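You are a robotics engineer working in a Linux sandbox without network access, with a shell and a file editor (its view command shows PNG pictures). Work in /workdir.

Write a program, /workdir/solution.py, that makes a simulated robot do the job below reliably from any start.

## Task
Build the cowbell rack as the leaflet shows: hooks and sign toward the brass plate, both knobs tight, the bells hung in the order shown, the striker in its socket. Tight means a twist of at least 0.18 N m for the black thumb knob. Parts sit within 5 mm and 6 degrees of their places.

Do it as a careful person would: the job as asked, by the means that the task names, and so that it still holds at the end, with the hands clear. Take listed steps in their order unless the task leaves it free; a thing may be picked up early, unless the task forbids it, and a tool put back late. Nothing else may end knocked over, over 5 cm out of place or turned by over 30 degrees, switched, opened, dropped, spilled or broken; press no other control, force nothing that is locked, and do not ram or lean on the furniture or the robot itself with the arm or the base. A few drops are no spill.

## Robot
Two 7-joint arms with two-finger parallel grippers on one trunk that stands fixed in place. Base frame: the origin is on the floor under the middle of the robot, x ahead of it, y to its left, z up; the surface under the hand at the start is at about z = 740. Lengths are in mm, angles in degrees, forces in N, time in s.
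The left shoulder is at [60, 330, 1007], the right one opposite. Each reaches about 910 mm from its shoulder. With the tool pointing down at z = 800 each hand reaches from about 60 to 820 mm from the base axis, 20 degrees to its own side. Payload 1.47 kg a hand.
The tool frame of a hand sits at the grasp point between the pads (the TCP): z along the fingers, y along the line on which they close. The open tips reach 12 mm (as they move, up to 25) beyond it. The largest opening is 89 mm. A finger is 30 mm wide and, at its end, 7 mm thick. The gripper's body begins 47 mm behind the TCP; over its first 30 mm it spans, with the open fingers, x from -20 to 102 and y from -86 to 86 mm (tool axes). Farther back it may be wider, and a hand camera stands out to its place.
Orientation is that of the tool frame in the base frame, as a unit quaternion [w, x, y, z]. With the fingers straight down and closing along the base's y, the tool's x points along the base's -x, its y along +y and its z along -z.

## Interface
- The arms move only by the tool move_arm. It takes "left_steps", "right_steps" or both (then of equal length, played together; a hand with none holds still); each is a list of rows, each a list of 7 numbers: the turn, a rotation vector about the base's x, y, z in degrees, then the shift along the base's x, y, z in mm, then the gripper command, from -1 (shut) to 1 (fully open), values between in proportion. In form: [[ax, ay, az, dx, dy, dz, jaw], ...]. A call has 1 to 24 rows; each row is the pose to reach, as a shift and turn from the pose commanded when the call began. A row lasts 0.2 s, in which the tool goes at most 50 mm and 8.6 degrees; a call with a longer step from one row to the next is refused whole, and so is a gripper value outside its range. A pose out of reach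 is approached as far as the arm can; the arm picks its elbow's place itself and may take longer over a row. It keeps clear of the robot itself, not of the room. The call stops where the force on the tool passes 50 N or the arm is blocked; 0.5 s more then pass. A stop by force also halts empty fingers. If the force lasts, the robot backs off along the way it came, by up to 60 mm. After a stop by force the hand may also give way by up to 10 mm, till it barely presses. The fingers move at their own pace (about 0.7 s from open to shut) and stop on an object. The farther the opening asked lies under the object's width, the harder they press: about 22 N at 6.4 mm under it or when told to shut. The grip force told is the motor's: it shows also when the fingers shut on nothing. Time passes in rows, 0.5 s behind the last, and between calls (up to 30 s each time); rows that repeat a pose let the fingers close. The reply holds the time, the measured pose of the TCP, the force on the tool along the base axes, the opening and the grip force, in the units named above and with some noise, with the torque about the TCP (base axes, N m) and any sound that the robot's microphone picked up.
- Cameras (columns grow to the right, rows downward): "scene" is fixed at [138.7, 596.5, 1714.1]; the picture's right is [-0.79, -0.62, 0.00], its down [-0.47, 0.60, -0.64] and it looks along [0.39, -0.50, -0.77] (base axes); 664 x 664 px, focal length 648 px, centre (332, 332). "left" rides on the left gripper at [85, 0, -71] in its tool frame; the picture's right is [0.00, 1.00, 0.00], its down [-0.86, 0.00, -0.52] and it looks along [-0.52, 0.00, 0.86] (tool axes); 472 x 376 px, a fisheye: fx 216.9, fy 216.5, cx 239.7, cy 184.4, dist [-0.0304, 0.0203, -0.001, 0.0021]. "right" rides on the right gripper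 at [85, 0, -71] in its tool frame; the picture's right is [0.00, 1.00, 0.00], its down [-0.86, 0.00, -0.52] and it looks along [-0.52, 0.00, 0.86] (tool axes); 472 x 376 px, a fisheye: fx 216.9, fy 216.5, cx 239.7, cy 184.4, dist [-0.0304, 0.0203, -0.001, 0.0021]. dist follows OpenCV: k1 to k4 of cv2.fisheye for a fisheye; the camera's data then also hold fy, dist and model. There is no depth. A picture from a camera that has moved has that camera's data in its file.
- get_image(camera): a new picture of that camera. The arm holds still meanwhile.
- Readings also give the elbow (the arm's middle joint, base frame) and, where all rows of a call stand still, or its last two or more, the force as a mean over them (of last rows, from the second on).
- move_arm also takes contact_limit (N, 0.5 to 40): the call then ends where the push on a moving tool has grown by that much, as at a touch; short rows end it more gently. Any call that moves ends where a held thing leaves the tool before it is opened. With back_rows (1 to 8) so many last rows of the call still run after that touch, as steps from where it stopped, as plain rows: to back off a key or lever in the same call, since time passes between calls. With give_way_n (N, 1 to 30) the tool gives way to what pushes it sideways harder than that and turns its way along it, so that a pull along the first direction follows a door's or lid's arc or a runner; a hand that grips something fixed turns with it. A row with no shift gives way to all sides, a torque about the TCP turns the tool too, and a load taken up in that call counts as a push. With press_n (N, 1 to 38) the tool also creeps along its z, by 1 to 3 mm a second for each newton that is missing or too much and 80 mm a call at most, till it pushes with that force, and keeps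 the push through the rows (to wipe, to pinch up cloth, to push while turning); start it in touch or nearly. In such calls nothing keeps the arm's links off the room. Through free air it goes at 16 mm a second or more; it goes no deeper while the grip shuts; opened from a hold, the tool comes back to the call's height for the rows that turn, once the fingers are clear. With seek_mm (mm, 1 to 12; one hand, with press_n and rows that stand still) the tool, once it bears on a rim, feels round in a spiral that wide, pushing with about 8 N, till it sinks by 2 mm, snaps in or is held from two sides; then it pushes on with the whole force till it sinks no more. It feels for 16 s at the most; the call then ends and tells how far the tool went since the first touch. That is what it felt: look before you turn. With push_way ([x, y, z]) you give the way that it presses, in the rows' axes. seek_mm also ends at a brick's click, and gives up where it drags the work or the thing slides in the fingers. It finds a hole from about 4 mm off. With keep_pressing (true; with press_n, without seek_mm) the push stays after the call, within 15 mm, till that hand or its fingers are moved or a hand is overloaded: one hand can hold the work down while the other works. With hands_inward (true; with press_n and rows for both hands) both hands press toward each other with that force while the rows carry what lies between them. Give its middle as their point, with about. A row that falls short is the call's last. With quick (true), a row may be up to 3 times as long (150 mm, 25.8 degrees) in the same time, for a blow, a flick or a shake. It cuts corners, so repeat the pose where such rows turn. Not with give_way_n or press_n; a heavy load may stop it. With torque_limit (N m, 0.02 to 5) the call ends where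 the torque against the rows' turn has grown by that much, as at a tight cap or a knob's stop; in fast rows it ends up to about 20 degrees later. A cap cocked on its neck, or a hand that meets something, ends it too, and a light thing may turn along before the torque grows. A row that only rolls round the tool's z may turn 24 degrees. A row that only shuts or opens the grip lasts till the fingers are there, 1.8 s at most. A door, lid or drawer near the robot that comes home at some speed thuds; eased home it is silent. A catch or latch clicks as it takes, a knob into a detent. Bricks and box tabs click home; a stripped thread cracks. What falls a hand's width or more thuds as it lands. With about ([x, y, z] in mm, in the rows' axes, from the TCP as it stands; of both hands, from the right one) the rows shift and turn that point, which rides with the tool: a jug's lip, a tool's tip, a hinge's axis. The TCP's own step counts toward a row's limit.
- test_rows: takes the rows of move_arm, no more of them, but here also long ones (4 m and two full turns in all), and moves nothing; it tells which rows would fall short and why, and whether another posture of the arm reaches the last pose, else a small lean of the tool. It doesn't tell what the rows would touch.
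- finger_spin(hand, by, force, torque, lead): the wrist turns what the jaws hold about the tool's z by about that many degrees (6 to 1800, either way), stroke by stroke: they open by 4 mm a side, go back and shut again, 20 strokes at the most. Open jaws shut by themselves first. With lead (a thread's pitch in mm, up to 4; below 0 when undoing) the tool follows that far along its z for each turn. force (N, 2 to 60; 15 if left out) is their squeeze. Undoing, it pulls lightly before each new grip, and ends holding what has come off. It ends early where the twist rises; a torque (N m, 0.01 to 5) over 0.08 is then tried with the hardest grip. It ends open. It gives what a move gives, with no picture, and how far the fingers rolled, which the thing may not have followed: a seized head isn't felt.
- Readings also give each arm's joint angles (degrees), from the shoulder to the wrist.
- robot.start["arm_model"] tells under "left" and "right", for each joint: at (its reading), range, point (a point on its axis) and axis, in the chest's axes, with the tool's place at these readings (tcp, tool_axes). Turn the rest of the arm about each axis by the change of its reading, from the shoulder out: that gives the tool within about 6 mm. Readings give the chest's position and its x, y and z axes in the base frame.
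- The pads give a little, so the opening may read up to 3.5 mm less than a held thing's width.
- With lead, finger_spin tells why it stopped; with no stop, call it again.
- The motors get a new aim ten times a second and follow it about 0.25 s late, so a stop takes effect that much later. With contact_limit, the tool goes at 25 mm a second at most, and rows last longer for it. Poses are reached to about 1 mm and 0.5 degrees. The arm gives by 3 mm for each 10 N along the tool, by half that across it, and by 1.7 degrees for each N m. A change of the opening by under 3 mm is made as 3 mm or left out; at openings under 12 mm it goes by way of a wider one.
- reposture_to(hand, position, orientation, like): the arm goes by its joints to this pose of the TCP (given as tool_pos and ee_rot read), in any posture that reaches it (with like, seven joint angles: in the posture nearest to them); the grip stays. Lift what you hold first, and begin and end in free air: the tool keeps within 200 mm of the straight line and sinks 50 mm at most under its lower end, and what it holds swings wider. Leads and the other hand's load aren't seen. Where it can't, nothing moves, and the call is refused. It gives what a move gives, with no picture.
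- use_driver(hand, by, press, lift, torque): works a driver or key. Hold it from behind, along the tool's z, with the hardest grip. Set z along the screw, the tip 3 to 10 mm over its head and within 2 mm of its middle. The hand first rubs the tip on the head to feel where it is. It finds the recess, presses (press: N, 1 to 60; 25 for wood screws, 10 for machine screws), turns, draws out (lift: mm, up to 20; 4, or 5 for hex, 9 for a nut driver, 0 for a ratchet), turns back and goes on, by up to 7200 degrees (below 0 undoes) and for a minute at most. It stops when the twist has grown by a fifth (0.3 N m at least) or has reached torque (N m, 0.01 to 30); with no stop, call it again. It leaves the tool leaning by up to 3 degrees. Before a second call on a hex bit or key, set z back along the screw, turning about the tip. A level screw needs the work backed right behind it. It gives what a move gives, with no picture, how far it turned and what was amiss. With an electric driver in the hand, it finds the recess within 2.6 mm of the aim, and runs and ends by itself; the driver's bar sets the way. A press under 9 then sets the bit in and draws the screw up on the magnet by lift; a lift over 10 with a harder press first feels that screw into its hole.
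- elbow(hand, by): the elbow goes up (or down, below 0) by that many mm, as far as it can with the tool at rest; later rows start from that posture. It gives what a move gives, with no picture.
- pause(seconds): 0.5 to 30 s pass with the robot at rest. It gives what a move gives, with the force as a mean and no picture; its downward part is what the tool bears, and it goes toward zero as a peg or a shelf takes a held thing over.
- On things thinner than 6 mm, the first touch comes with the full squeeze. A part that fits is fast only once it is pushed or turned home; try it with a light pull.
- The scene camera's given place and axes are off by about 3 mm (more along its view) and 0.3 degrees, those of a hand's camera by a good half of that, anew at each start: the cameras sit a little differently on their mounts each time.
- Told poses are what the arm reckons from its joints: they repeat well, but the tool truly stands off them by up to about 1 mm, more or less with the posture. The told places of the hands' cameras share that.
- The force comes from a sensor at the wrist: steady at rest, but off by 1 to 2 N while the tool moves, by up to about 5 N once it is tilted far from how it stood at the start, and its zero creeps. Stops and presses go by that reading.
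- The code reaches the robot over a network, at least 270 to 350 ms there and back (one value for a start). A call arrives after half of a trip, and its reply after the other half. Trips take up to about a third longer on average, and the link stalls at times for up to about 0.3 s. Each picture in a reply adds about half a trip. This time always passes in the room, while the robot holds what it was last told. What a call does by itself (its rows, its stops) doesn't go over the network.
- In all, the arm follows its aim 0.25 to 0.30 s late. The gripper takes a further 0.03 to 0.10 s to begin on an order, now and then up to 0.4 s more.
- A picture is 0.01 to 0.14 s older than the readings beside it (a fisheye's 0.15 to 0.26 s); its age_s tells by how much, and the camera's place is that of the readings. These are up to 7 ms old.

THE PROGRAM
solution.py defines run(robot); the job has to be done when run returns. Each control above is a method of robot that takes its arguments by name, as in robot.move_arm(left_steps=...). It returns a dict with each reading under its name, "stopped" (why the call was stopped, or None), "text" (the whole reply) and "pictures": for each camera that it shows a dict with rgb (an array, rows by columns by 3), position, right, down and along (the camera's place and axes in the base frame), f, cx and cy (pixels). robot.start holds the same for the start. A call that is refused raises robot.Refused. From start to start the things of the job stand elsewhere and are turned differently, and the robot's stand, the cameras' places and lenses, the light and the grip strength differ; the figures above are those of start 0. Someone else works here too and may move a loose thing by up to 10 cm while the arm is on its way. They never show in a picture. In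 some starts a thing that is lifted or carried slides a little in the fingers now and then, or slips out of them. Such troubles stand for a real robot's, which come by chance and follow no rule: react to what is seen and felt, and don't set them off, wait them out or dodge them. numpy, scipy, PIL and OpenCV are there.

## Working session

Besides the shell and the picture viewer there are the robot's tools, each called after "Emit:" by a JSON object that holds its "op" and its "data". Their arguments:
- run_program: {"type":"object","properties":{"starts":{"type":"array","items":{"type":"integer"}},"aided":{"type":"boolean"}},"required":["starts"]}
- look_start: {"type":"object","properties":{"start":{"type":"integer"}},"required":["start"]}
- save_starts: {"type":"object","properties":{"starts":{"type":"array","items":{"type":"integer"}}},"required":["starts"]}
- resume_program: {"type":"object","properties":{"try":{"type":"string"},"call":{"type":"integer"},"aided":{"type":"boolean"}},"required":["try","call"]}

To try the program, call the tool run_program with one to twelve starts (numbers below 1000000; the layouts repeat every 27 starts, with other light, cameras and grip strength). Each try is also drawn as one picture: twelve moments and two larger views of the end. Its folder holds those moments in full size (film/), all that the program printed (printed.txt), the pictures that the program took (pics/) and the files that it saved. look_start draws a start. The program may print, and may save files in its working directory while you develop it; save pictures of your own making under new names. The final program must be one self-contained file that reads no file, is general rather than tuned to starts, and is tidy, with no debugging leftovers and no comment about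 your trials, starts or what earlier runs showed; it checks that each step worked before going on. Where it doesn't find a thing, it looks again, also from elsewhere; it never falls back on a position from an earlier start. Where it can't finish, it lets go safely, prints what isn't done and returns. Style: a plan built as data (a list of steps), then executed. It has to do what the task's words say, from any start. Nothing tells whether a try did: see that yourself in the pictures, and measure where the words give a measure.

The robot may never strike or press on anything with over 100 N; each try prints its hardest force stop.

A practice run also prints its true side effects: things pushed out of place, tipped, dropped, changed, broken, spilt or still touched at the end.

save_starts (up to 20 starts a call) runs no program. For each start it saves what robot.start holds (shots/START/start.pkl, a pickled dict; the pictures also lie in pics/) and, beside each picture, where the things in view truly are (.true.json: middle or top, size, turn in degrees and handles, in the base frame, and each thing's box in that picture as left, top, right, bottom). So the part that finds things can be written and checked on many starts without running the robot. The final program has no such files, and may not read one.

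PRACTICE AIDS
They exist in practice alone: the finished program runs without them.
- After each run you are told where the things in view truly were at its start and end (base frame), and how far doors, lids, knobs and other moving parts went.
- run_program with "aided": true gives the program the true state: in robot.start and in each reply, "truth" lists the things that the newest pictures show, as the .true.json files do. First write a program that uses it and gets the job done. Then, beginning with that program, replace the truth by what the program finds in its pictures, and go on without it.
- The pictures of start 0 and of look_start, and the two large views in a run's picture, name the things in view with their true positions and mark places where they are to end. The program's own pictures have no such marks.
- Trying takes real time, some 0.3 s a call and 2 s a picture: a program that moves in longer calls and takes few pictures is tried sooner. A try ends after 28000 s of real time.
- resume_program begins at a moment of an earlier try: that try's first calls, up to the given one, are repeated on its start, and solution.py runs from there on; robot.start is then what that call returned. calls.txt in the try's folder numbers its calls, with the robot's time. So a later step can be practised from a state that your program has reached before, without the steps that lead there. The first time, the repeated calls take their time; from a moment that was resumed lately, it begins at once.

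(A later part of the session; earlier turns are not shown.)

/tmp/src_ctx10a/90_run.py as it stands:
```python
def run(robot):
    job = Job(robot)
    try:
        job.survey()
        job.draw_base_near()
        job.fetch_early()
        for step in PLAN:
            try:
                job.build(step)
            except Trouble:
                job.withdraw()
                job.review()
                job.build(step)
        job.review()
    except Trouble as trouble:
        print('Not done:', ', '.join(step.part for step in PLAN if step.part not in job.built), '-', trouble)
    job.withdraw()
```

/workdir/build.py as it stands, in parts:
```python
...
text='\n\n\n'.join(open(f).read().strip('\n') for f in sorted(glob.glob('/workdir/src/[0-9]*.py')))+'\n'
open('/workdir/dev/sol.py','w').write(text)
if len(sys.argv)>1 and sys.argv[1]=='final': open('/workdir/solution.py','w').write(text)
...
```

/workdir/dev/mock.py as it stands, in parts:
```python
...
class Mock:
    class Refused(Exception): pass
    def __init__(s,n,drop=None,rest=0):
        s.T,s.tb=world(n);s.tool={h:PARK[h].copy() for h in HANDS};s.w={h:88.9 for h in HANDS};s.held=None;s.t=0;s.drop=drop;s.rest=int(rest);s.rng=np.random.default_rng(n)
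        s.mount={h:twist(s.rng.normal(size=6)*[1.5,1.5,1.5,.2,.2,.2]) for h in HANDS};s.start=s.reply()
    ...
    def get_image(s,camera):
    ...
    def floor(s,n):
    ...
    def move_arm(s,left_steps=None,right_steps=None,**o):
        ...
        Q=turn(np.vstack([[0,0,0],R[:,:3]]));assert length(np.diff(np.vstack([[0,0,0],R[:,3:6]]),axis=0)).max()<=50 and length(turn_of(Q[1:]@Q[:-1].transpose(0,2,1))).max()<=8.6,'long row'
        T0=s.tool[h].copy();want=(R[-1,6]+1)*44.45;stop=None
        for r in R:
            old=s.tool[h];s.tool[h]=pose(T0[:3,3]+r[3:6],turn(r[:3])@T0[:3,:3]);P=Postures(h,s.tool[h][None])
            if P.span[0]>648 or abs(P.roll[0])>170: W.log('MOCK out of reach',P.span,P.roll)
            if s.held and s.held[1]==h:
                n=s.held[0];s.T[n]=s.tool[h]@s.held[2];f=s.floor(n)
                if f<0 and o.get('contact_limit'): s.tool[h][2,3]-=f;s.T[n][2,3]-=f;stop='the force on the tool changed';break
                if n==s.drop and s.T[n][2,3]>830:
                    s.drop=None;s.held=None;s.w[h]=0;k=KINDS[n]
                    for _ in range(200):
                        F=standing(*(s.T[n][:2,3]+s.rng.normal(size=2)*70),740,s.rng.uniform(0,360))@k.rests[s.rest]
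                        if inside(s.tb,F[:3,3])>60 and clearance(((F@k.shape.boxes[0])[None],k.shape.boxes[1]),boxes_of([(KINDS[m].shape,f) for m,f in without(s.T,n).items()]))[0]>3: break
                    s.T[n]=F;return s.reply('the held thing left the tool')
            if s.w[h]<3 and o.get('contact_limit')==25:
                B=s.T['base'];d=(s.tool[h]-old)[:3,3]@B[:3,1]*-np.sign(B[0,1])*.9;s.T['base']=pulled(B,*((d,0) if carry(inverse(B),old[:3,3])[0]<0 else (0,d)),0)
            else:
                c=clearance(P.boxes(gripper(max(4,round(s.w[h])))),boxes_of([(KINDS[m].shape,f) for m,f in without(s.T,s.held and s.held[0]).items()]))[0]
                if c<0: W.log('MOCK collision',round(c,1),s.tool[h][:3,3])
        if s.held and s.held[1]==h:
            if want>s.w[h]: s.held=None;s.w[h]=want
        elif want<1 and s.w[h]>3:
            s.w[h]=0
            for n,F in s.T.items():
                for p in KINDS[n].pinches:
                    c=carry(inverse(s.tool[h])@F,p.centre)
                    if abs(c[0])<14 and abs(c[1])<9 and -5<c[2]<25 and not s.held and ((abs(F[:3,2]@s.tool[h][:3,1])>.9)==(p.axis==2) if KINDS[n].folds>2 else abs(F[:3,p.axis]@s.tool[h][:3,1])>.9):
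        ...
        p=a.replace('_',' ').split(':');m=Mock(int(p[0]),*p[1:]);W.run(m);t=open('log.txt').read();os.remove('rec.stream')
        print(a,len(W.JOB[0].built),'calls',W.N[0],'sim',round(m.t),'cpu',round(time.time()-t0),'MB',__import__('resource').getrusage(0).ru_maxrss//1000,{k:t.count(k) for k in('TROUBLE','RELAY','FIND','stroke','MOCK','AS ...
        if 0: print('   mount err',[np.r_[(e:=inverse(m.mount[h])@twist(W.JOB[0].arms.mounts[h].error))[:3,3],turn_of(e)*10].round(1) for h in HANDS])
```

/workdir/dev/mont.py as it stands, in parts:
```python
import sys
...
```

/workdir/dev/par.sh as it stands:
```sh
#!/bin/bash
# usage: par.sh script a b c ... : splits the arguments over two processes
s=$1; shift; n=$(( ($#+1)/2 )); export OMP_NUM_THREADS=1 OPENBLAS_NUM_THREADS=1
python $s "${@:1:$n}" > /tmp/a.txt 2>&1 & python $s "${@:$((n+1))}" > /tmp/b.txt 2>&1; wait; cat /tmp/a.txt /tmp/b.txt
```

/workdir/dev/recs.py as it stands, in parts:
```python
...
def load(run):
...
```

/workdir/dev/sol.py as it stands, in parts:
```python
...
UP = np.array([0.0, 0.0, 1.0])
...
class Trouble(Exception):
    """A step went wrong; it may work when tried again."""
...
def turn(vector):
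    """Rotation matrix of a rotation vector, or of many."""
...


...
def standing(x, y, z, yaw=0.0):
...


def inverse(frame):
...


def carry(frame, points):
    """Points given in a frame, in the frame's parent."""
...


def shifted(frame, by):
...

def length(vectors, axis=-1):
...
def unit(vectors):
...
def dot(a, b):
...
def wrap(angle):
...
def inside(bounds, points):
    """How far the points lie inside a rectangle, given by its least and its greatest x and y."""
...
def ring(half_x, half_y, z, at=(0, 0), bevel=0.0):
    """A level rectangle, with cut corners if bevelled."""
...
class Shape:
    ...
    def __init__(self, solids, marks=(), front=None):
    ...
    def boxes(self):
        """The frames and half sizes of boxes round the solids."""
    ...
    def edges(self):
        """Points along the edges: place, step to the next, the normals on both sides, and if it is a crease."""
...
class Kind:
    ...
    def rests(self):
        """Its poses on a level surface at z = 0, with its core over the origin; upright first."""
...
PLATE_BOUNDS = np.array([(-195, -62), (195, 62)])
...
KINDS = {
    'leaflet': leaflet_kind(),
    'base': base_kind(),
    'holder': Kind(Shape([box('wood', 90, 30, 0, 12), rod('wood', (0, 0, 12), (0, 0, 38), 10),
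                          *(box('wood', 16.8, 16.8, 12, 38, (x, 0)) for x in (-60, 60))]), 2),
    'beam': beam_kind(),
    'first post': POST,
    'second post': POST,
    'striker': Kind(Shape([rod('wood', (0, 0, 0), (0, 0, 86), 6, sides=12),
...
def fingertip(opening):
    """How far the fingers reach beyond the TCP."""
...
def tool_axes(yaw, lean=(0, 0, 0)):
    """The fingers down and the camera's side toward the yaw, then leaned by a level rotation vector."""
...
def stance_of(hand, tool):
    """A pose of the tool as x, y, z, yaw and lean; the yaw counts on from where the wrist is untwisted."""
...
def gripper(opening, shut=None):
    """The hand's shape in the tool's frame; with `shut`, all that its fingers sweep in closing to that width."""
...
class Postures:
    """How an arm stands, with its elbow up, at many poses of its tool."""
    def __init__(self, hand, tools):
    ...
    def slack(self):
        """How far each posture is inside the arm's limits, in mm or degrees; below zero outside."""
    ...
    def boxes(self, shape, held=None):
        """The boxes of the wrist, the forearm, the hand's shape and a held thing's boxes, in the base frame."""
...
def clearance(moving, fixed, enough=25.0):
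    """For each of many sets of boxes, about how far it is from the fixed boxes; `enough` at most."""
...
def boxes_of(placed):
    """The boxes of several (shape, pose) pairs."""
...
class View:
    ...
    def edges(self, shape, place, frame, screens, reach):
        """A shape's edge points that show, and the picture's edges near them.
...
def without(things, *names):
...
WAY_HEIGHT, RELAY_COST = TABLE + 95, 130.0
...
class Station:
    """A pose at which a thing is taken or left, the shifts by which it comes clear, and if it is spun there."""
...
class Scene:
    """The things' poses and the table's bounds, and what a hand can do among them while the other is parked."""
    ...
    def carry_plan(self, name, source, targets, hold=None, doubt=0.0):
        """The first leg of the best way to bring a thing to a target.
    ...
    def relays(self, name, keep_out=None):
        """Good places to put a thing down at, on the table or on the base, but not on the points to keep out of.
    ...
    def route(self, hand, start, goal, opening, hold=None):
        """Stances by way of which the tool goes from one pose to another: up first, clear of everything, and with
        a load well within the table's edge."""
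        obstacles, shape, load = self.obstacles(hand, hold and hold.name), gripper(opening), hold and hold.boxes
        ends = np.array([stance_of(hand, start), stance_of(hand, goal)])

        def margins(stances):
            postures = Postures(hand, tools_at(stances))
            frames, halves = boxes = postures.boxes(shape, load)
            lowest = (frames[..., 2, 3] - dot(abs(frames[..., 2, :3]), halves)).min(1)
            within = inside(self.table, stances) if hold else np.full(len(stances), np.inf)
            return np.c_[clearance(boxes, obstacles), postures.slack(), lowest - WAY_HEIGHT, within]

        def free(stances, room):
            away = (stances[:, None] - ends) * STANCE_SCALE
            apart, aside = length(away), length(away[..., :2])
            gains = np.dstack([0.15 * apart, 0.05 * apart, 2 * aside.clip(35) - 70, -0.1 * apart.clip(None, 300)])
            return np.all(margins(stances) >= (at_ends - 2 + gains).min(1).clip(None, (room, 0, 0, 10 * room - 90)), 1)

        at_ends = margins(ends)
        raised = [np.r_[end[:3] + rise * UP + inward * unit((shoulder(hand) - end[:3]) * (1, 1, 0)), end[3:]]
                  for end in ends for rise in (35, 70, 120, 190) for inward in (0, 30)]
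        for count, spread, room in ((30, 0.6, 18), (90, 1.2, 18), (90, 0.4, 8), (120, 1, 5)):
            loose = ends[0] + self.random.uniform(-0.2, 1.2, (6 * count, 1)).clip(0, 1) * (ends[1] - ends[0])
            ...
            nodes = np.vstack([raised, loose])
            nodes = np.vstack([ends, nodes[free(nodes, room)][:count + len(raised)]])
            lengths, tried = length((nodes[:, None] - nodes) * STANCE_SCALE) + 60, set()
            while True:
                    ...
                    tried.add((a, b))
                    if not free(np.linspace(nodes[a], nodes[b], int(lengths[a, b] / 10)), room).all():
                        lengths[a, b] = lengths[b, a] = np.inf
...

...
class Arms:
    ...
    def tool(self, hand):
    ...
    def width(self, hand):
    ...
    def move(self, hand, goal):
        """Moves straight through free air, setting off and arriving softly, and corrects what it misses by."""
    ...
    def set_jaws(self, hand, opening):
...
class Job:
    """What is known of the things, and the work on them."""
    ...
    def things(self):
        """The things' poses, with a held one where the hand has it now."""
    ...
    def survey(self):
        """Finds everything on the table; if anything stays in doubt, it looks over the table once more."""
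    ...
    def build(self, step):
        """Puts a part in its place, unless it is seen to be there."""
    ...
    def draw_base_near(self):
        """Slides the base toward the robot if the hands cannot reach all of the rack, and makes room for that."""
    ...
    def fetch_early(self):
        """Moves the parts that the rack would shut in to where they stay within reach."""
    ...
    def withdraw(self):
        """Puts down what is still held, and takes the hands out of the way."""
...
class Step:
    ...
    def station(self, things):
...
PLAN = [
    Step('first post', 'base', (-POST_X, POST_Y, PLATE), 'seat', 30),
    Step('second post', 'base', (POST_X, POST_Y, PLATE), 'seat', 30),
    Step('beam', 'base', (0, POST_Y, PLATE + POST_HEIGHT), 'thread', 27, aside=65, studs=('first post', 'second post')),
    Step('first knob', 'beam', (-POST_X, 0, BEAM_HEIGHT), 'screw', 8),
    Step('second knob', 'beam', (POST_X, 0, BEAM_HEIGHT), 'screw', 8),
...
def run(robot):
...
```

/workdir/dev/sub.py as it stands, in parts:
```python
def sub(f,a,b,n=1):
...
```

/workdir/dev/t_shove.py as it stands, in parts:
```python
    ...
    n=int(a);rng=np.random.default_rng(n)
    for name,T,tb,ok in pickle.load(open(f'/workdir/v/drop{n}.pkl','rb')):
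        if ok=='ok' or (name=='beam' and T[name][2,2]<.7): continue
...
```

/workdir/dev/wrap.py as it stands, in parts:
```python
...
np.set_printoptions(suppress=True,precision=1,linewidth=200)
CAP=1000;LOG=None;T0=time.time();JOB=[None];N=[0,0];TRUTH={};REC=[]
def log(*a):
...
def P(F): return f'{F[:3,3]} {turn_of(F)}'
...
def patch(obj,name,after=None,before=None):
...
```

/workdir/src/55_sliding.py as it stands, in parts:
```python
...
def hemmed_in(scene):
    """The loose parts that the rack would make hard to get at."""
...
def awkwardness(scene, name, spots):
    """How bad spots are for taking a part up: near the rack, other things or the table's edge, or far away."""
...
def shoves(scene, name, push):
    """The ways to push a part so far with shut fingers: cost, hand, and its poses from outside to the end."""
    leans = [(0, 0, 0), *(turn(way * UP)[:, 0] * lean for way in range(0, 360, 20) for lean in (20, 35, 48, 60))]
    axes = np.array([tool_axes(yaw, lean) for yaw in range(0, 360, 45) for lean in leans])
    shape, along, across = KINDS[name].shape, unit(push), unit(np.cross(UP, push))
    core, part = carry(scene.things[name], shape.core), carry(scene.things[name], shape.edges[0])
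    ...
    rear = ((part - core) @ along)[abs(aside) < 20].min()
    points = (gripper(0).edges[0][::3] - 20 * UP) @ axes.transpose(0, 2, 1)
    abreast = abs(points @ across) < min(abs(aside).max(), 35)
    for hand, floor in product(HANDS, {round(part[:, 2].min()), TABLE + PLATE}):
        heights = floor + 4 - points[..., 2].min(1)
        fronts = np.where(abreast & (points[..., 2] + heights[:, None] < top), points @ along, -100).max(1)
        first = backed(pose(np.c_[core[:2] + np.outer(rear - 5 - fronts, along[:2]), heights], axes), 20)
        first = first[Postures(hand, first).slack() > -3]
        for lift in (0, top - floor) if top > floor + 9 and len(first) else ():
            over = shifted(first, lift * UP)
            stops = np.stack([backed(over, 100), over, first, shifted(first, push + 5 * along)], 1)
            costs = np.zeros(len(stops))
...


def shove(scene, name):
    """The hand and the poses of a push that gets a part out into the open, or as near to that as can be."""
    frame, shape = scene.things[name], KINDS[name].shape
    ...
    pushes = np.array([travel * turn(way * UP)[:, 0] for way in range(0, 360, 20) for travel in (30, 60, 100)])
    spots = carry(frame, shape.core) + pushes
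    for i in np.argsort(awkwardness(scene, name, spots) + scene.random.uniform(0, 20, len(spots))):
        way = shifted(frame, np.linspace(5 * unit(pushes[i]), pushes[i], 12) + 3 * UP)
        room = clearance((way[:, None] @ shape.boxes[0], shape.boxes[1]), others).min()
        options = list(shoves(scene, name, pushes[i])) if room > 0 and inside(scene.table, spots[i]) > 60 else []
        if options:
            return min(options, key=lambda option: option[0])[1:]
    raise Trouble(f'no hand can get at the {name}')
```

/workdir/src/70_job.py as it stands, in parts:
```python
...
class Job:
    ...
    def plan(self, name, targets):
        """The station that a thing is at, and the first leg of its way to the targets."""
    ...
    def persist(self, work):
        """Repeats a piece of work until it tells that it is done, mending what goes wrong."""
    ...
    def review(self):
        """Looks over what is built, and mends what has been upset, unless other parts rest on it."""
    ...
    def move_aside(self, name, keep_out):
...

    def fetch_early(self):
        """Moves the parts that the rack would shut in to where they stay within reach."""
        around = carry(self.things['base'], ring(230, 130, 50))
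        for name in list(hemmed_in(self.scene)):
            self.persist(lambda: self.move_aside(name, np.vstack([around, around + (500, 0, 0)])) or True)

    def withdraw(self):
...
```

```bash
cd /workdir && python - <<'EOF'
import sys;sys.path.insert(0,'dev')
from sub import sub
sub('50_planning.py','''        """Stances by way of which the tool goes from one pose to another: up first, clear of everything, and with
        a load well within the table's edge."""
''','''        """Stances by way of which the tool goes from one pose to another.

        It goes up first, keeps clear of everything, and keeps a load within the table's edge.
        """
''')
sub('50_planning.py','''            within = inside(self.table, stances) if hold else np.full(len(stances), np.inf)
            return np.c_[clearance(boxes, obstacles), postures.slack(), lowest - WAY_HEIGHT, within]
''','''            return np.c_[clearance(boxes, obstacles), postures.slack(), lowest - WAY_HEIGHT, inside(self.table, stances)]
''')
sub('50_planning.py','''        def free(stances, room):''','''        def free(stances, room, edge):''')
sub('50_planning.py','''            apart, aside = length(away), length(away[..., :2])
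            gains = np.dstack([0.15 * apart, 0.05 * apart, 2 * aside.clip(35) - 70, -0.1 * apart.clip(None, 300)])
            return np.all(margins(stances) >= (at_ends - 2 + gains).min(1).clip(None, (room, 0, 0, 10 * room - 90)), 1)
''','''            gains = length(away)[..., None] * (0.15, 0.05, 0, 0)
            gains[..., 2] = 2 * length(away[..., :2]).clip(35) - 70
            enough = room, 0, 0, edge if hold else -np.inf
            return np.all(margins(stances) >= (at_ends - 2 + gains).min(1).clip(None, enough), 1)
''')
sub('50_planning.py','''for count, spread, room in ((30, 0.6, 18), (90, 1.2, 18), (90, 0.4, 8), (120, 1, 5)):''','''for count, spread, *needs in ((30, 0.6, 18, 100), (90, 1.2, 18, 40), (90, 0.4, 8, 0), (120, 1, 5, -np.inf)):''')
sub('50_planning.py','free(nodes, room)','free(nodes, *needs)')
sub('50_planning.py','int(lengths[a, b] / 10)), room)','int(lengths[a, b] / 10)), *needs)')
sub('50_planning.py','''            lowest = (frames[..., 2, 3] - dot(abs(frames[..., 2, :3]), halves)).min(1)
            return np.c_[clearance(boxes, obstacles), postures.slack(), lowest - WAY_HEIGHT, inside(self.table, stances)]
''','''            height = (frames[..., 2, 3] - dot(abs(frames[..., 2, :3]), halves)).min(1) - WAY_HEIGHT
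            return np.c_[clearance(boxes, obstacles), postures.slack(), height, inside(self.table, stances)]
''')
EOF
python build.py; awk 'length>120' dev/sol.py; cat >> dev/wrap.py <<'EOF'
patch(sol,'shove',lambda r,s,n:log(' shove',n,r[0],stance_of(r[0],r[1][2]),(r[1][3]-r[1][2])[:2,3],'lift',round((r[1][1]-r[1][2])[2,3])))
sol.print=lambda *a:log('PRINT',*a)
def stress(robot,choose):
    """Lets parts fall on purpose on their way to the rack, to practise the recovery."""
    seed=int(sum(robot.start['left_tool_pos'])*10);rng=np.random.default_rng(seed);todo=choose(rng);log('WILL DROP',todo)
    _put,_travel=sol.Job.put,sol.Job.travel
    def travel(j,hand,goal,opening):
        n=j.hold and j.hold.name;step=next((s for s in PLAN if s.part==n),None)
        if n in todo and n in j.begun and length((goal@inverse(j.hold.grasp.frame)-step.station(j.things).frame)[:3,3])<110:
            f=todo.pop(n);nodes=j.scene.route(hand,j.arms.tool(hand),goal,max(round(j.arms.width(hand)),4),j.hold)
            d=np.r_[0,np.cumsum(length(np.diff(nodes[:,:3],axis=0))+5)];k=min(np.searchsorted(d,f*d[-1]),len(d)-1)
            j.arms.travel(hand,[*nodes[:k],nodes[k-1]+(nodes[k]-nodes[k-1])*(f*d[-1]-d[k-1])/(d[k]-d[k-1])])
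            log('DROP',n,P(j.things[n]),'inbase',(inverse(j.things['base'])@j.things[n])[:3,3])
            try: j.arms.set_jaws(hand,j.hold.grasp.pinch.opening)
            except Trouble: pass
            j.arms.move(hand,shifted(j.arms.tool(hand),8*UP))
            raise Trouble('forced drop')
        return _travel(j,hand,goal,opening)
    sol.Job.travel=travel
    def fn(spy):
        job=sol.Job(spy);job.survey();job.draw_base_near();job.fetch_early()
        for step in PLAN:
            try: job.build(step)
            except Trouble:
                log('GIVEUP',step.part);job.withdraw();job.doubted.discard(step.part)
                if PLAN.index(step)<3: break
        job.withdraw();log('TRUTH',[(x['name'],x['centre'],x['yaw'],x['tilt']) for x in robot.get_image(camera='scene').get('truth') or []])
    run(robot,fn)
def run_stress(robot):
    global CAP;CAP=950
    names=[s.part for s in PLAN]
    stress(robot,lambda r:{n:r.uniform(.6,1) for n in ([names[r.integers(3,5)],'sign'][r.integers(2)],names[r.integers(6,10)],'striker')})
EOF
python - <<'EOF'
import sys;sys.path.insert(0,'/workdir/dev')
from sub import sub
# mock: pushing of loose parts, and drops onto the base
sub('dev/mock.py',"""            else:
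                c=clearance(""","""            elif s.w[h]<3 and o.get('contact_limit')==8 and any(clearance(P.boxes(gripper(0)),boxes_of([(KINDS[m].shape,f)]))[0]<0 for m,f in s.T.items() if KINDS[m].pinches):
                m=min((m for m in s.T if KINDS[m].pinches),key=lambda m:clearance(P.boxes(gripper(0)),boxes_of([(KINDS[m].shape,s.T[m])]))[0])
                s.T[m]=shifted(s.T[m],(s.tool[h]-old)[:3,3]*(1,1,0));s.T[m][2,3]-=s.floor(m)
            else:
                c=clearance(""")
sub('dev/mock.py',"if n==s.drop and s.T[n][2,3]>830:","if n==s.drop and s.T[n][2,3]>830 and (s.at is None or abs(carry(inverse(s.T['base']),s.T[n][:3,3])[0])<190):")
sub('dev/mock.py',"""                        if inside(s.tb,F[:3,3])>60""","""                        if s.at is not None: F=s.T['base']@standing(*(s.at+s.rng.normal(size=2)*10),19.6,s.rng.uniform(0,360))@k.rests[s.rest]
                        if inside(s.tb,F[:3,3])>60""")
sub('dev/mock.py',"clearance(((F@k.shape.boxes[0])[None]","clearance(((shifted(F,4*UP)@k.shape.boxes[0])[None]")
sub('dev/mock.py',"def __init__(s,n,drop=None,rest=0):\n","def __init__(s,n,drop=None,rest=0,at=None):\n        s.at=at and np.array(eval(at),float)\n")
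sub('dev/mock.py',"'MOCK','ASIDE'","'MOCK','ASIDE','shove'")
EOF
timeout 575 dev/par.sh dev/mock.py 6:striker:1:20,-10 4:sign:3:-20,10 12:second_knob:1:10,30 18:white_bell:1:0,-30
```

```text
2090 lines
6:striker:1:20,-10 10 calls 498 sim 1479 cpu 269 MB 282 {'TROUBLE': 16, 'FIND': 15, 'shove': 12}
4:sign:3:-20,10 5 calls 514 sim 1526 cpu 234 MB 325 {'TROUBLE': 16, 'RELAY': 6, 'FIND': 18, 'stroke': 3, 'ASIDE': 2, 'shove': 12}
12:second_knob:1:10,30 4 calls 442 sim 1281 cpu 275 MB 292 {'TROUBLE': 17, 'RELAY': 2, 'FIND': 17, 'stroke': 1, 'ASIDE': 1, 'shove': 12}
18:white_bell:1:0,-30 9 calls 404 sim 1105 cpu 176 MB 318 {'TROUBLE': 28, 'RELAY': 6, 'FIND': 16, 'stroke': 1}
```

```bash
cd /workdir && for d in mock/6:striker:1:20,-10 mock/4:sign:3:-20,10 "mock/18:white_bell:1:0,-30"; do echo == $d; grep -A22 -m1 "TROUBLE a part" "$d/log.txt" | cut -c1-170; done
```

```text
== mock/6:striker:1:20,-10
[268 72s] TROUBLE a part slipped out of the left hand [(array([515.8, 313.1, 972.3]), [0, 0, 0, 0, 0, 0, 0], 0)] 
[268 72s] PRINT Setback: a part slipped out of the left hand
[268 72s]  FIND striker
[275 73s]   track striker 2 0.09 [551.5 -47.  760.4] [ -0.1  -0.  -88. ] moved [ 2.4 -0.  -0. ] [-0. -0.  0.] | truth d[ 43.3 151.5 -44.3] yaw 54 tilt 0
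[275 74s]   track striker 2 0.16 [548.8 383.3 752. ] [0. 0. 4.] moved [-0.3 -4.6  0. ] [ 0. -0. -0.] | truth d[  46.1 -278.7  -35.9] yaw 54 tilt 0
[275 75s]   search striker 2 0.90 [574.7  56.  766. ] [-50.6  75.1  54. ] | truth d[ 0.2 -0.4 -0.4] yaw 54 tilt 0
[275 75s]  misfit striker 38.15 [ 71.1 -14.6  25.8] [-109.7   23.4  117.4]
[275 83s] TROUBLE no hand can bring the striker to its place [(array([472.1, 270.6, 939.2]), [0, 0, 0, 0, 0, 0, 0], np.float64(88.9))] 
[275 83s] PRINT Setback: no hand can bring the striker to its place
[275 83s]  FIND striker
[281 85s]   track striker 2 0.01 [546.4 -45.3 760.4] [ -0.1  -0.  -88. ] moved [-2.6  1.7  0. ] [-0. -0.  0.] | truth d[ 48.4 149.8 -44.3] yaw 54 tilt 0
[281 85s]   track striker 2 0.12 [548.8 387.8 752. ] [0. 0. 4.] moved [-0.3 -0.2 -0. ] [-0.  0.  0.] | truth d[  46.1 -283.1  -35.9] yaw 54 tilt 0
[281 86s]   search striker 2 0.89 [575.   55.9 766. ] [-50.4  75.2  53.8] | truth d[-0.2 -0.1 -0.4] yaw 54 tilt 0
[281 86s]  misfit striker 38.13 [ 71.3 -14.3  25.8] [-109.6   23.6  117.3]
[281 95s] TROUBLE no hand can bring the striker to its place [(array([694.1, 178.2, 996.5]), [0, 0, 0, 0, 0, 0, 0], np.float64(88.9))] 
[281 96s]  shove striker left [497.3 112.5 815.3 -90.   46.  -38.6] [-98.7  35.9] lift 0
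[286 96s]     move_arm left {'contact_limit': 8} [497.3 112.5 815.3] F [0, 0, 0] T [0, 0, 0] w 0.0   
[287 97s]     move_arm left {'contact_limit': 8} [497.3 112.5 815.3] F [0, 0, 0] T [0, 0, 0] w 0.0   
[288 97s]     move_arm left {'contact_limit': 8} [398.6 148.4 815.3] F [0, 0, 0] T [0, 0, 0] w 0.0   
[290 97s] PRINT Setback: no hand can bring the striker to its place
[290 97s]  FIND striker
[297 98s]   track striker 2 0.00 [551.9 -46.9 760.4] [ -0.1  -0.  -88. ] moved [ 2.8 -0.  -0. ] [ 0. -0.  0.] | truth d[ 42.9 151.5 -44.3] yaw 54 tilt 0
[297 99s]   track striker 2 0.11 [549.2 387.3 752. ] [0. 0. 4.] moved [ 0.1 -0.7  0. ] [0. 0. 0.] | truth d[  45.7 -282.7  -35.9] yaw 54 tilt 0
== mock/4:sign:3:-20,10
[291 77s] TROUBLE a part slipped out of the right hand [(array([ 543.6,  -12. , 1010.9]), [0, 0, 0, 0, 0, 0, 0], 0)] 
[291 77s] PRINT Setback: a part slipped out of the right hand
[291 77s]  FIND sign
[299 78s]   track sign 2 0.00 [ 669.8 -174.   928. ] [  0.    0.1 -81.7] moved [-0.4  0.8  0. ] [0.  0.  0.2] | truth d[ -30.7   -7.6 -187.4] yaw -82 tilt 0
[299 81s]   search sign 2 0.93 [ 663.1 -189.   766. ] [-76.6 -56.3  56.3] | truth d[-0.2 -0.1 -0.4] yaw -82 tilt 0
[299 81s]  misfit sign 74.80 [  -8.2  -54.1 -144. ] [-88.3  19.9 -20. ]
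[299 87s] TROUBLE no hand can bring the sign to its place [(array([557.6, -74.3, 937.6]), [0, 0, 0, 0, 0, 0, 0], np.float64(88.9))] 
[299 87s] PRINT Setback: no hand can bring the sign to its place
[299 87s]  FIND sign
[306 88s]   track sign 2 0.22 [ 673.4 -174.5  928. ] [  0.    0.1 -82.3] moved [ 3.3  0.3 -0. ] [-0.  -0.  -0.4] | truth d[ -34.4   -7.1 -187.4] yaw -82 tilt 0
[306 90s]   search sign 2 0.90 [ 615.1 -174.3  766. ] [-60.1  81.9 -81.9] | truth d[ 0.1  0.2 -0.4] yaw -82 tilt 0
[306 90s]  misfit sign 74.80 [  -8.1  -54.3 -144. ] [-88.3  20.  -20.1]
[306 96s] TROUBLE no hand can bring the sign to its place [(array([ 587.6, -270.9, 1011.1]), [0, 0, 0, 0, 0, 0, 0], np.float64(88.9))] 
[306 96s]  shove sign right [ 580.8 -190.9  804.9  135.   -24.   -41.6] [-98.7 -35.9] lift 0
[312 96s]     move_arm right {'contact_limit': 8} [ 580.8 -190.9  804.9] F [0, 0, 0] T [0, 0, 0] w 0.0   
[313 96s]     move_arm right {'contact_limit': 8} [ 580.8 -190.9  804.9] F [0, 0, 0] T [0, 0, 0] w 0.0   
[314 97s]     move_arm right {'contact_limit': 8} [ 482.1 -226.8  804.9] F [0, 0, 0] T [0, 0, 0] w 0.0   
[316 97s] PRINT Setback: no hand can bring the sign to its place
[316 97s]  FIND sign
[323 98s]   track sign 2 0.01 [ 670.1 -175.   928. ] [  0.    0.1 -81.8] moved [-0.  -0.2 -0. ] [-0.   0.   0.1] | truth d[ -31.1   -6.6 -187.4] yaw -82 tilt 0
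[323 100s]   search sign 2 0.91 [ 662.8 -189.1  766. ] [-76.7 -56.3  56.3] | truth d[ 0.1  0.  -0.4] yaw -82 tilt 0
[323 100s]  misfit sign 74.80 [  -8.2  -54.4 -144. ] [-88.3  20.  -20.1]
[323 106s] TROUBLE no hand can bring the sign to its place [(array([ 530. , -276.5,  939.2]), [0, 0, 0, 0, 0, 0, 0], np.float64(88.9))] 
== mock/18:white_bell:1:0,-30
[321 80s] TROUBLE a part slipped out of the right hand [(array([ 501.4, -176. ,  909.9]), [0, 0, 0, 0, 0, 0, 0], 0)] 
[321 80s] PRINT Setback: a part slipped out of the right hand
[321 80s]  FIND white bell
[327 81s]   track white bell 2 0.00 [627.6 122.9 859.7] [-0.1 -0.  99.9] moved [0. 0. 0.] [ 0.  0. -0.] | truth d[  30.9  -96.6 -122.6] yaw 36 tilt 0
[327 82s]   search white bell 2 0.71 [681.9   4.5 774.6] [-91.  -40.4  35.6] | truth d[ 0.8  0.  -0.4] yaw 36 tilt 0
[327 82s]  misfit white bell 42.68 [ -14.9  -70.1 -135.5] [-89.8  43.7 -38.5]
[327 86s] TROUBLE no hand can bring the white bell to its place [(array([ 471.2, -124.1,  939.2]), [0, 0, 0, 0, 0, 0, 0], np.float64(88.9))] 
[327 86s] PRINT Setback: no hand can bring the white bell to its place
[327 86s]  FIND white bell
[333 87s]   track white bell 2 0.14 [623.8 123.1 859.7] [ -0.1  -0.  101.4] moved [-3.9  0.1 -0. ] [ 0.  -0.   1.6] | truth d[  34.8  -96.7 -122.6] yaw 36 tilt 0
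[333 88s]   search white bell 2 0.76 [682.8   4.6 774.6] [-91.4 -39.2  34.5] | truth d[-0.7 -0.6 -0.4] yaw 36 tilt 0
[333 88s]  misfit white bell 42.68 [ -15.   -71.  -135.5] [-89.4  45.  -39.6]
[333 91s] TROUBLE no hand can bring the white bell to its place [(array([ 704.7,  -78.2, 1011.5]), [0, 0, 0, 0, 0, 0, 0], np.float64(88.9))] 
[333 92s] TROUBLE no hand can get at the white bell [(array([ 704.7,  -78.2, 1011.5]), [0, 0, 0, 0, 0, 0, 0], np.float64(88.9))] 
[333 92s] PRINT Setback: no hand can get at the white bell
[333 92s]  FIND white bell
[339 93s]   track white bell 2 0.14 [624.5 123.1 859.7] [ -0.1  -0.  100.9] moved [-3.1  0.1 -0. ] [ 0. -0.  1.] | truth d[  34.   -96.7 -122.6] yaw 36 tilt 0
[339 94s]   search white bell 2 0.76 [682.9   4.7 774.6] [-91.3 -39.5  34.7] | truth d[-0.6 -0.6 -0.4] yaw 36 tilt 0
[339 94s]  misfit white bell 42.68 [ -14.9  -71.1 -135.5] [-89.5  44.7 -39.4]
[339 98s] TROUBLE no hand can bring the white bell to its place [(array([532.1,  26. , 993.5]), [0, 0, 0, 0, 0, 0, 0], np.float64(88.9))] 
[339 98s] TROUBLE no hand can get at the white bell [(array([532.1,  26. , 993.5]), [0, 0, 0, 0, 0, 0, 0], np.float64(88.9))] 
[339 98s] PRINT Setback: no hand can get at the white bell
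[339 98s]  FIND white bell
```

```bash
cd /workdir && python - <<'EOF'
import sys;sys.path.insert(0,'dev')
from sub import sub
sub('55_sliding.py','''    points = (gripper(0).edges[0][::3] - 20 * UP) @ axes.transpose(0, 2, 1)
    abreast = abs(points @ across) < min(abs(aside).max(), 35)
''','''    points, tips = ((values - 20 * UP) @ axes.transpose(0, 2, 1)
                    for values in (gripper(0).edges[0][::3], ring(15.5, 12, fingertip(0))))
    abreast = abs(points @ across) < min(abs(aside).max(), 35)
''')
sub('55_sliding.py',"heights = floor + 4 - points[..., 2].min(1)","heights = floor + 4 - tips[..., 2].min(1)")
sub('55_sliding.py','''        first = first[Postures(hand, first).slack() > -3]
''','''        first = first[Postures(hand, first).slack() > -3]
        touch = Postures(hand, shifted(first, 12 * along)).boxes(gripper(0))
        first = first[clearance(touch, boxes_of([(shape, scene.things[name])])) < -1]
''')
EOF
python build.py; timeout 570 dev/par.sh dev/t_shove.py $(seq 0 13)
```

```text
2093 lines
0 white bell 1.0 [107.  19.] NOPUSH l[25 24]L48 14
1 beam 1.0 [-368.  116.] ok l[-35  -6]L48 1
1 second knob 0.0 [142. -10.] NOPUSH l[34 -6]L35 22
1 sign 0.0 [-96.  19.] ok r[30 17]L35 l[30 17]L48 l[-30  18]L60 l[-64  12]L60 l[-56  33]L48 46
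1 striker 0.1 [-79.   3.] NOPUSH r[23 27]L35 22
2 green bell 1.0 [119.  22.] NOPUSH r[-7 34]L48 r[26 23]L60 r[-35  -1]L60 21
2 striker 0.1 [115. -24.] ok l[35  1]L48 l[26 23]L20 l[35  1]L48 l[33 13]L35 38
3 first post 0.0 [ 190. -109.] NOPUSH l[41 50]L20 2
3 sign 0.0 [95.  7.] ok l[-12  33]L20 4
4 sign 0.0 [-342.   48.] ok l[ -21 -103]L0 4
4 striker 0.1 [-21. -20.] ok l[105  -2]L48 r[-99 -34]L60 l[-82 -66]L48 42
5 yellow bell 1.0 [-57.  22.] ok l[-28 -21]L60 l[-34 -10]L48 l[34 10]L60 l[-20 -29]L60 25
5 striker 0.1 [-99. -12.] NOPUSH r[105  -8]L48 l[34 10]L60 r[34 10]L48 r[34 10]L48 67
6 first knob 1.0 [-133.   14.] ok l[ 1 35]L48 l[ 2 65]L60 24
6 sign 0.0 [-17.  -8.] ok r[ 89 -56]L48 7
6 yellow bell -0.1 [ 162. -100.] ok r[ 20 -62]L60 5
6 white bell -0.1 [149. -86.] ok l[ 20 -62]L20 3
6 striker 0.1 [133.  11.] NOPUSH l[-22  28]L48 l[-11  33]L48 38
7 white bell -0.1 [ 38. 163.] NOPUSH  8
8 striker 0.1 [-16. -23.] ok r[-32  15]L48 l[-35   3]L48 l[105  -8]L48 l[35 -3]L48 r[-101  -28]L60 81
9 sign 0.0 [-45.  19.] STUCK r[-35  -4]L48 l[31 16]L48 r[-31 -16]L60 r[35  4]L35 l[-31 -16]L60 49
11 sign 0.0 [68. 25.] ok l[-20 -29]L35 r[35 -3]L48 l[-15  31]L48 l[ 25 -24]L35 l[-15  31]L48 46
11 green bell -0.1 [  17. -117.] NOPUSH r[34 10]L20 20
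12 second knob 0.0 [ 6. 45.] ok l[-48 -43]L60 l[-49 -93]L60 112
12 sign 0.0 [-423.  -42.] ok l[ -15 -104]L20 3
12 red bell -0.1 [  71. -102.] ok l[-78 -70]L20 3
13 second knob 0.0 [134.  52.] NOPUSH r[21 28]L60 24
```

```bash
cd /workdir && python - <<'EOF'
import sys;sys.path.insert(0,'dev')
from sub import sub
sub('55_sliding.py','''    leans = [(0, 0, 0), *(turn(way * UP)[:, 0] * lean for way in range(0, 360, 20) for lean in (20, 35, 48, 60))]
    axes = np.array([tool_axes(yaw, lean) for yaw in range(0, 360, 45) for lean in leans])
''','''    axes = np.array([tool_axes(way + yaw, lean * turn(way * UP)[:, 0]) for way in range(0, 360, 15)
                     for yaw in range(0, 360, 90) for lean in (5, 25, 40, 48, 54, 60)])
''')
EOF
python build.py; timeout 570 dev/par.sh dev/t_shove.py $(seq 0 13)
```

```text
2093 lines
0 white bell 1.0 [107.  19.] STUCK l[25 24]L48 r[25 24]L54 r[-25 -24]L48 r[16 31]L54 r[-34  10]L60 34
1 beam 1.0 [-368.  116.] ok l[-35  -6]L40 1
1 second knob 0.0 [142. -10.] NOPUSH l[34 -6]L40 24
1 sign 0.0 [-96.  19.] NOPUSH l[30 17]L40 l[30 17]L40 r[-35  -6]L54 r[-12  33]L48 46
1 striker 0.1 [-79.   3.] NOPUSH r[23 27]L40 r[23 27]L40 38
2 green bell 1.0 [119.  22.] NOPUSH l[-7 34]L48 l[49 43]L54 r[-35  -1]L40 14
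2 striker 0.1 [115. -24.] STUCK l[35  1]L40 l[33 13]L40 r[-33 -13]L48 l[35  1]L40 l[35  1]L40 37
3 first post 0.0 [ 190. -109.] NOPUSH l[41 50]L25 2
3 sign 0.0 [95.  7.] ok l[-12  33]L25 4
4 sign 0.0 [-342.   48.] ok l[  16 -104]L40 3
4 striker 0.1 [-21. -20.] ok l[105  -2]L48 r[-99 -34]L60 r[-82 -66]L48 43
5 yellow bell 1.0 [-57.  22.] NOPUSH l[-34 -10]L54 l[-32  14]L48 18
5 striker 0.1 [-99. -12.] NOPUSH r[105  -8]L48 r[35 -3]L48 r[35 -3]L48 r[-25  24]L48 53
6 first knob 1.0 [-133.   14.] NOPUSH  7
6 sign 0.0 [-17.  -8.] ok r[-35  -5]L40 6
6 yellow bell -0.1 [ 162. -100.] ok l[ 20 -62]L54 4
6 white bell -0.1 [149. -86.] ok l[ 65 -83]L54 1
6 striker 0.1 [133.  11.] ok l[ 1 35]L40 r[13 32]L60 r[-13 -32]L54 28
7 white bell -0.1 [ 38. 163.] NOPUSH  9
8 striker 0.1 [-16. -23.] ok r[-101  -28]L60 r[-86 -61]L54 18
9 sign 0.0 [-45.  19.] STUCK l[-35  -4]L48 l[31 16]L54 l[-31 -16]L54 r[35  4]L40 r[-35  -4]L48 55
11 sign 0.0 [68. 25.] STUCK l[-20 -29]L40 l[-105    8]L54 l[ 32 -14]L48 l[-35   3]L54 r[20 29]L48 50
11 green bell -0.1 [  17. -117.] NOPUSH r[34 10]L40 18
12 second knob 0.0 [ 6. 45.] ok r[-97 -39]L54 29
12 sign 0.0 [-423.  -42.] ok l[ -15 -104]L5 6
12 red bell -0.1 [  71. -102.] ok r[ 51 -40]L25 3
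13 second knob 0.0 [134.  52.] ok r[21 28]L54 r[-35   4]L54 70
```

```bash
cd /workdir && cat > dev/t_undo.py <<'EOF'
import time
from data import *
for a in sys.argv[1:]:
    n=int(a)
    for name,T,tb,ok in pickle.load(open(f'/workdir/v/drop{n}.pkl','rb')):
        if ok=='ok' or name in('beam','first post','second post'): continue
        k=KINDS[name];i=[s.part for s in PLAN].index(name);t=time.time();res='never'
        p0=carry(inverse(T['base']),carry(T[name],k.shape.core)).round()
        around=carry(T['base'],ring(230,130,50))
        for j in [x for x in (6,2) if x<i]:
            sc=Scene(without(T,*[s.part for s in PLAN[j:i]]),tb)
            try: sc.carry_plan(name,Station(T[name],30*UP[None]),sc.relays(name,around));res='to '+PLAN[j].part;break
            except Trouble: pass
        print(n,name,round(T[name][2,2],1),p0[:2],res,round(time.time()-t),flush=True)
EOF
timeout 578 dev/par.sh dev/t_undo.py $(seq 0 26)
```

```text
0 white bell 1.0 [107.  19.] to beam 2
1 second knob 0.0 [142. -10.] to beam 28
1 sign 0.0 [-96.  19.] to beam 5
1 striker 0.1 [-79.   3.] to red bell 3
2 green bell 1.0 [119.  22.] to beam 2
2 striker 0.1 [115. -24.] to beam 10
3 sign 0.0 [95.  7.] to beam 5
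4 sign 0.0 [-342.   48.] never 8
4 striker 0.1 [-21. -20.] to beam 15
5 yellow bell 1.0 [-57.  22.] to beam 2
5 striker 0.1 [-99. -12.] to beam 11
6 first knob 1.0 [-133.   14.] to beam 3
6 sign 0.0 [-17.  -8.] to beam 5
6 yellow bell -0.1 [ 162. -100.] never 7
6 white bell -0.1 [149. -86.] never 9
6 striker 0.1 [133.  11.] never 13
7 white bell -0.1 [ 38. 163.] to beam 7
8 striker 0.1 [-16. -23.] to beam 13
9 sign 0.0 [-45.  19.] to beam 5
11 sign 0.0 [68. 25.] to beam 5
11 green bell -0.1 [  17. -117.] never 7
12 second knob 0.0 [ 6. 45.] to beam 4
12 sign 0.0 [-423.  -42.] never 7
12 red bell -0.1 [  71. -102.] never 4
13 second knob 0.0 [134.  52.] to beam 6
14 striker 0.1 [-4. 38.] to beam 10
15 green bell 1.0 [168.  88.] never 2
15 striker 0.1 [-143.  -42.] to red bell 8
16 second knob 0.0 [-5. 19.] to beam 3
16 red bell -0.1 [-25. 128.] to beam 2
17 first knob 0.0 [-194.   82.] never 12
17 yellow bell -0.1 [ 26. -96.] never 8
17 striker 0.1 [-13. -81.] never 12
18 second knob 0.0 [205.  41.] to beam 16
18 sign 0.0 [95. 22.] to beam 5
18 white bell -0.1 [ -5. -87.] never 6
18 striker 0.1 [92. 22.] to beam 12
19 second knob 0.0 [126. 101.] to beam 3
19 sign 0.0 [-17.  26.] to beam 5
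19 red bell -0.1 [-36. 197.] never 4
19 striker 0.1 [-167.  120.] to beam 13
21 second knob 1.0 [127.   0.] to beam 3
21 white bell -0.1 [ 75. -91.] never 7
22 green bell 1.0 [117.   9.] to beam 3
23 yellow bell -0.1 [125. -94.] never 8
23 striker 0.1 [-112.  -24.] to beam 13
24 second knob 1.0 [86. 29.] to beam 2
25 first knob 0.0 [-231.   50.] never 11
25 green bell -0.1 [ -7. 113.] to beam 6
25 striker 0.1 [-159.  -22.] never 12
26 first knob 0.0 [ 55. -39.] to beam 4
26 sign 0.0 [82. 42.] to beam 5
```

```bash
cd /workdir && python - <<'EOF'
import sys;sys.path.insert(0,'dev')
from sub import sub
sub('55_sliding.py','''    """The hand and the poses of a push that gets a part out into the open, or as near to that as can be."""''','''    """The hand and the poses of a push that gets a part out into the open, or at least no deeper in."""''')
sub('55_sliding.py','''    spots = carry(frame, shape.core) + pushes
    for i in np.argsort(awkwardness(scene, name, spots) + scene.random.uniform(0, 20, len(spots))):
        way = shifted(frame, np.linspace(5 * unit(pushes[i]), pushes[i], 12) + 3 * UP)
        room = clearance((way[:, None] @ shape.boxes[0], shape.boxes[1]), others).min()
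        options = list(shoves(scene, name, pushes[i])) if room > 0 and inside(scene.table, spots[i]) > 60 else []
        if options:
''','''    core = carry(frame, shape.core)
    gains = awkwardness(scene, name, core[None]) - awkwardness(scene, name, core + pushes)
    for i in np.argsort(scene.random.uniform(0, 20, len(pushes)) - gains):
        way = shifted(frame, np.linspace(5 * unit(pushes[i]), pushes[i], 12) + 3 * UP)
        free = clearance((way[:, None] @ shape.boxes[0], shape.boxes[1]), others).min() > 0
        options = list(shoves(scene, name, pushes[i])) if free and gains[i] > -5 else []
        if options:
''')
sub('70_job.py','''    def fetch_early(self):
        """Moves the parts that the rack would shut in to where they stay within reach."""
        around = carry(self.things['base'], ring(230, 130, 50))
        for name in list(hemmed_in(self.scene)):
            self.persist(lambda: self.move_aside(name, np.vstack([around, around + (500, 0, 0)])) or True)
''','''    def shadow(self):
        """Points round the room that the rack takes up or shuts off."""
        around = carry(self.things['base'], ring(230, 130, 50))
        return np.vstack([around, around + (500, 0, 0)])

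    def set_aside(self, name):
        self.built.discard(name)
        self.persist(lambda: self.move_aside(name, self.shadow()) or True)
        self.begun.discard(name)

    def fetch_early(self):
        """Moves the parts that the rack would shut in to where they stay within reach."""
        for name in list(hemmed_in(self.scene)):
            self.set_aside(name)

    def trapped(self, name):
        """Whether a part lies in or by the rack, where no hand can take it."""
        with suppress(Trouble):
            self.plan(name, self.scene.relays(name, self.shadow()))
            return False
        core = carry(inverse(self.things['base']) @ self.things[name], KINDS[name].shape.core)
        return inside(PLATE_BOUNDS, core) > -150

    def dig_out(self, name):
        """Takes the rack down, last part first, until a trapped part can be got at, and sets that aside."""
        self.persist(lambda: True)
        if self.trapped(name):
            for step in reversed(PLAN):
                if step.part in self.built and step.fixing != 'seat' and self.trapped(name):
                    self.set_aside(step.part)
            self.set_aside(name)
''')
sub('90_run.py','''        for step in PLAN:
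            try:
                job.build(step)
            except Trouble:
                job.withdraw()
                job.review()
                job.build(step)
        job.review()
''','''        carry_out(job)
        job.review()
''')
sub('90_run.py','''def run(robot):''','''def carry_out(job):
    """Works through the plan. A step that fails gets a second chance, once the rack has been seen to."""
    failed = set()
    while job.built != {step.part for step in PLAN}:
        step = next(step for step in PLAN if step.part not in job.built)
        try:
            job.build(step)
        except Trouble:
            if step in failed:
                raise
            failed.add(step)
            job.withdraw()
            job.review()
            job.dig_out(step.part)


def run(robot):''')
sub('dev/wrap.py','CAP=1000','CAP=1500')
EOF
python build.py; timeout 578 dev/par.sh dev/mock.py 4:sign:3:-20,10 18:white_bell:1:0,-30
```

```text
2130 lines
4:sign:3:-20,10 5 calls 597 sim 1620 cpu 533 MB 586 {'TROUBLE': 9, 'RELAY': 6, 'FIND': 11, 'stroke': 3, 'ASIDE': 2, 'shove': 1}
18:white_bell:1:0,-30 11 calls 792 sim 2092 cpu 231 MB 281 {'TROUBLE': 22, 'RELAY': 10, 'FIND': 9, 'stroke': 1, 'ASIDE': 8}
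```

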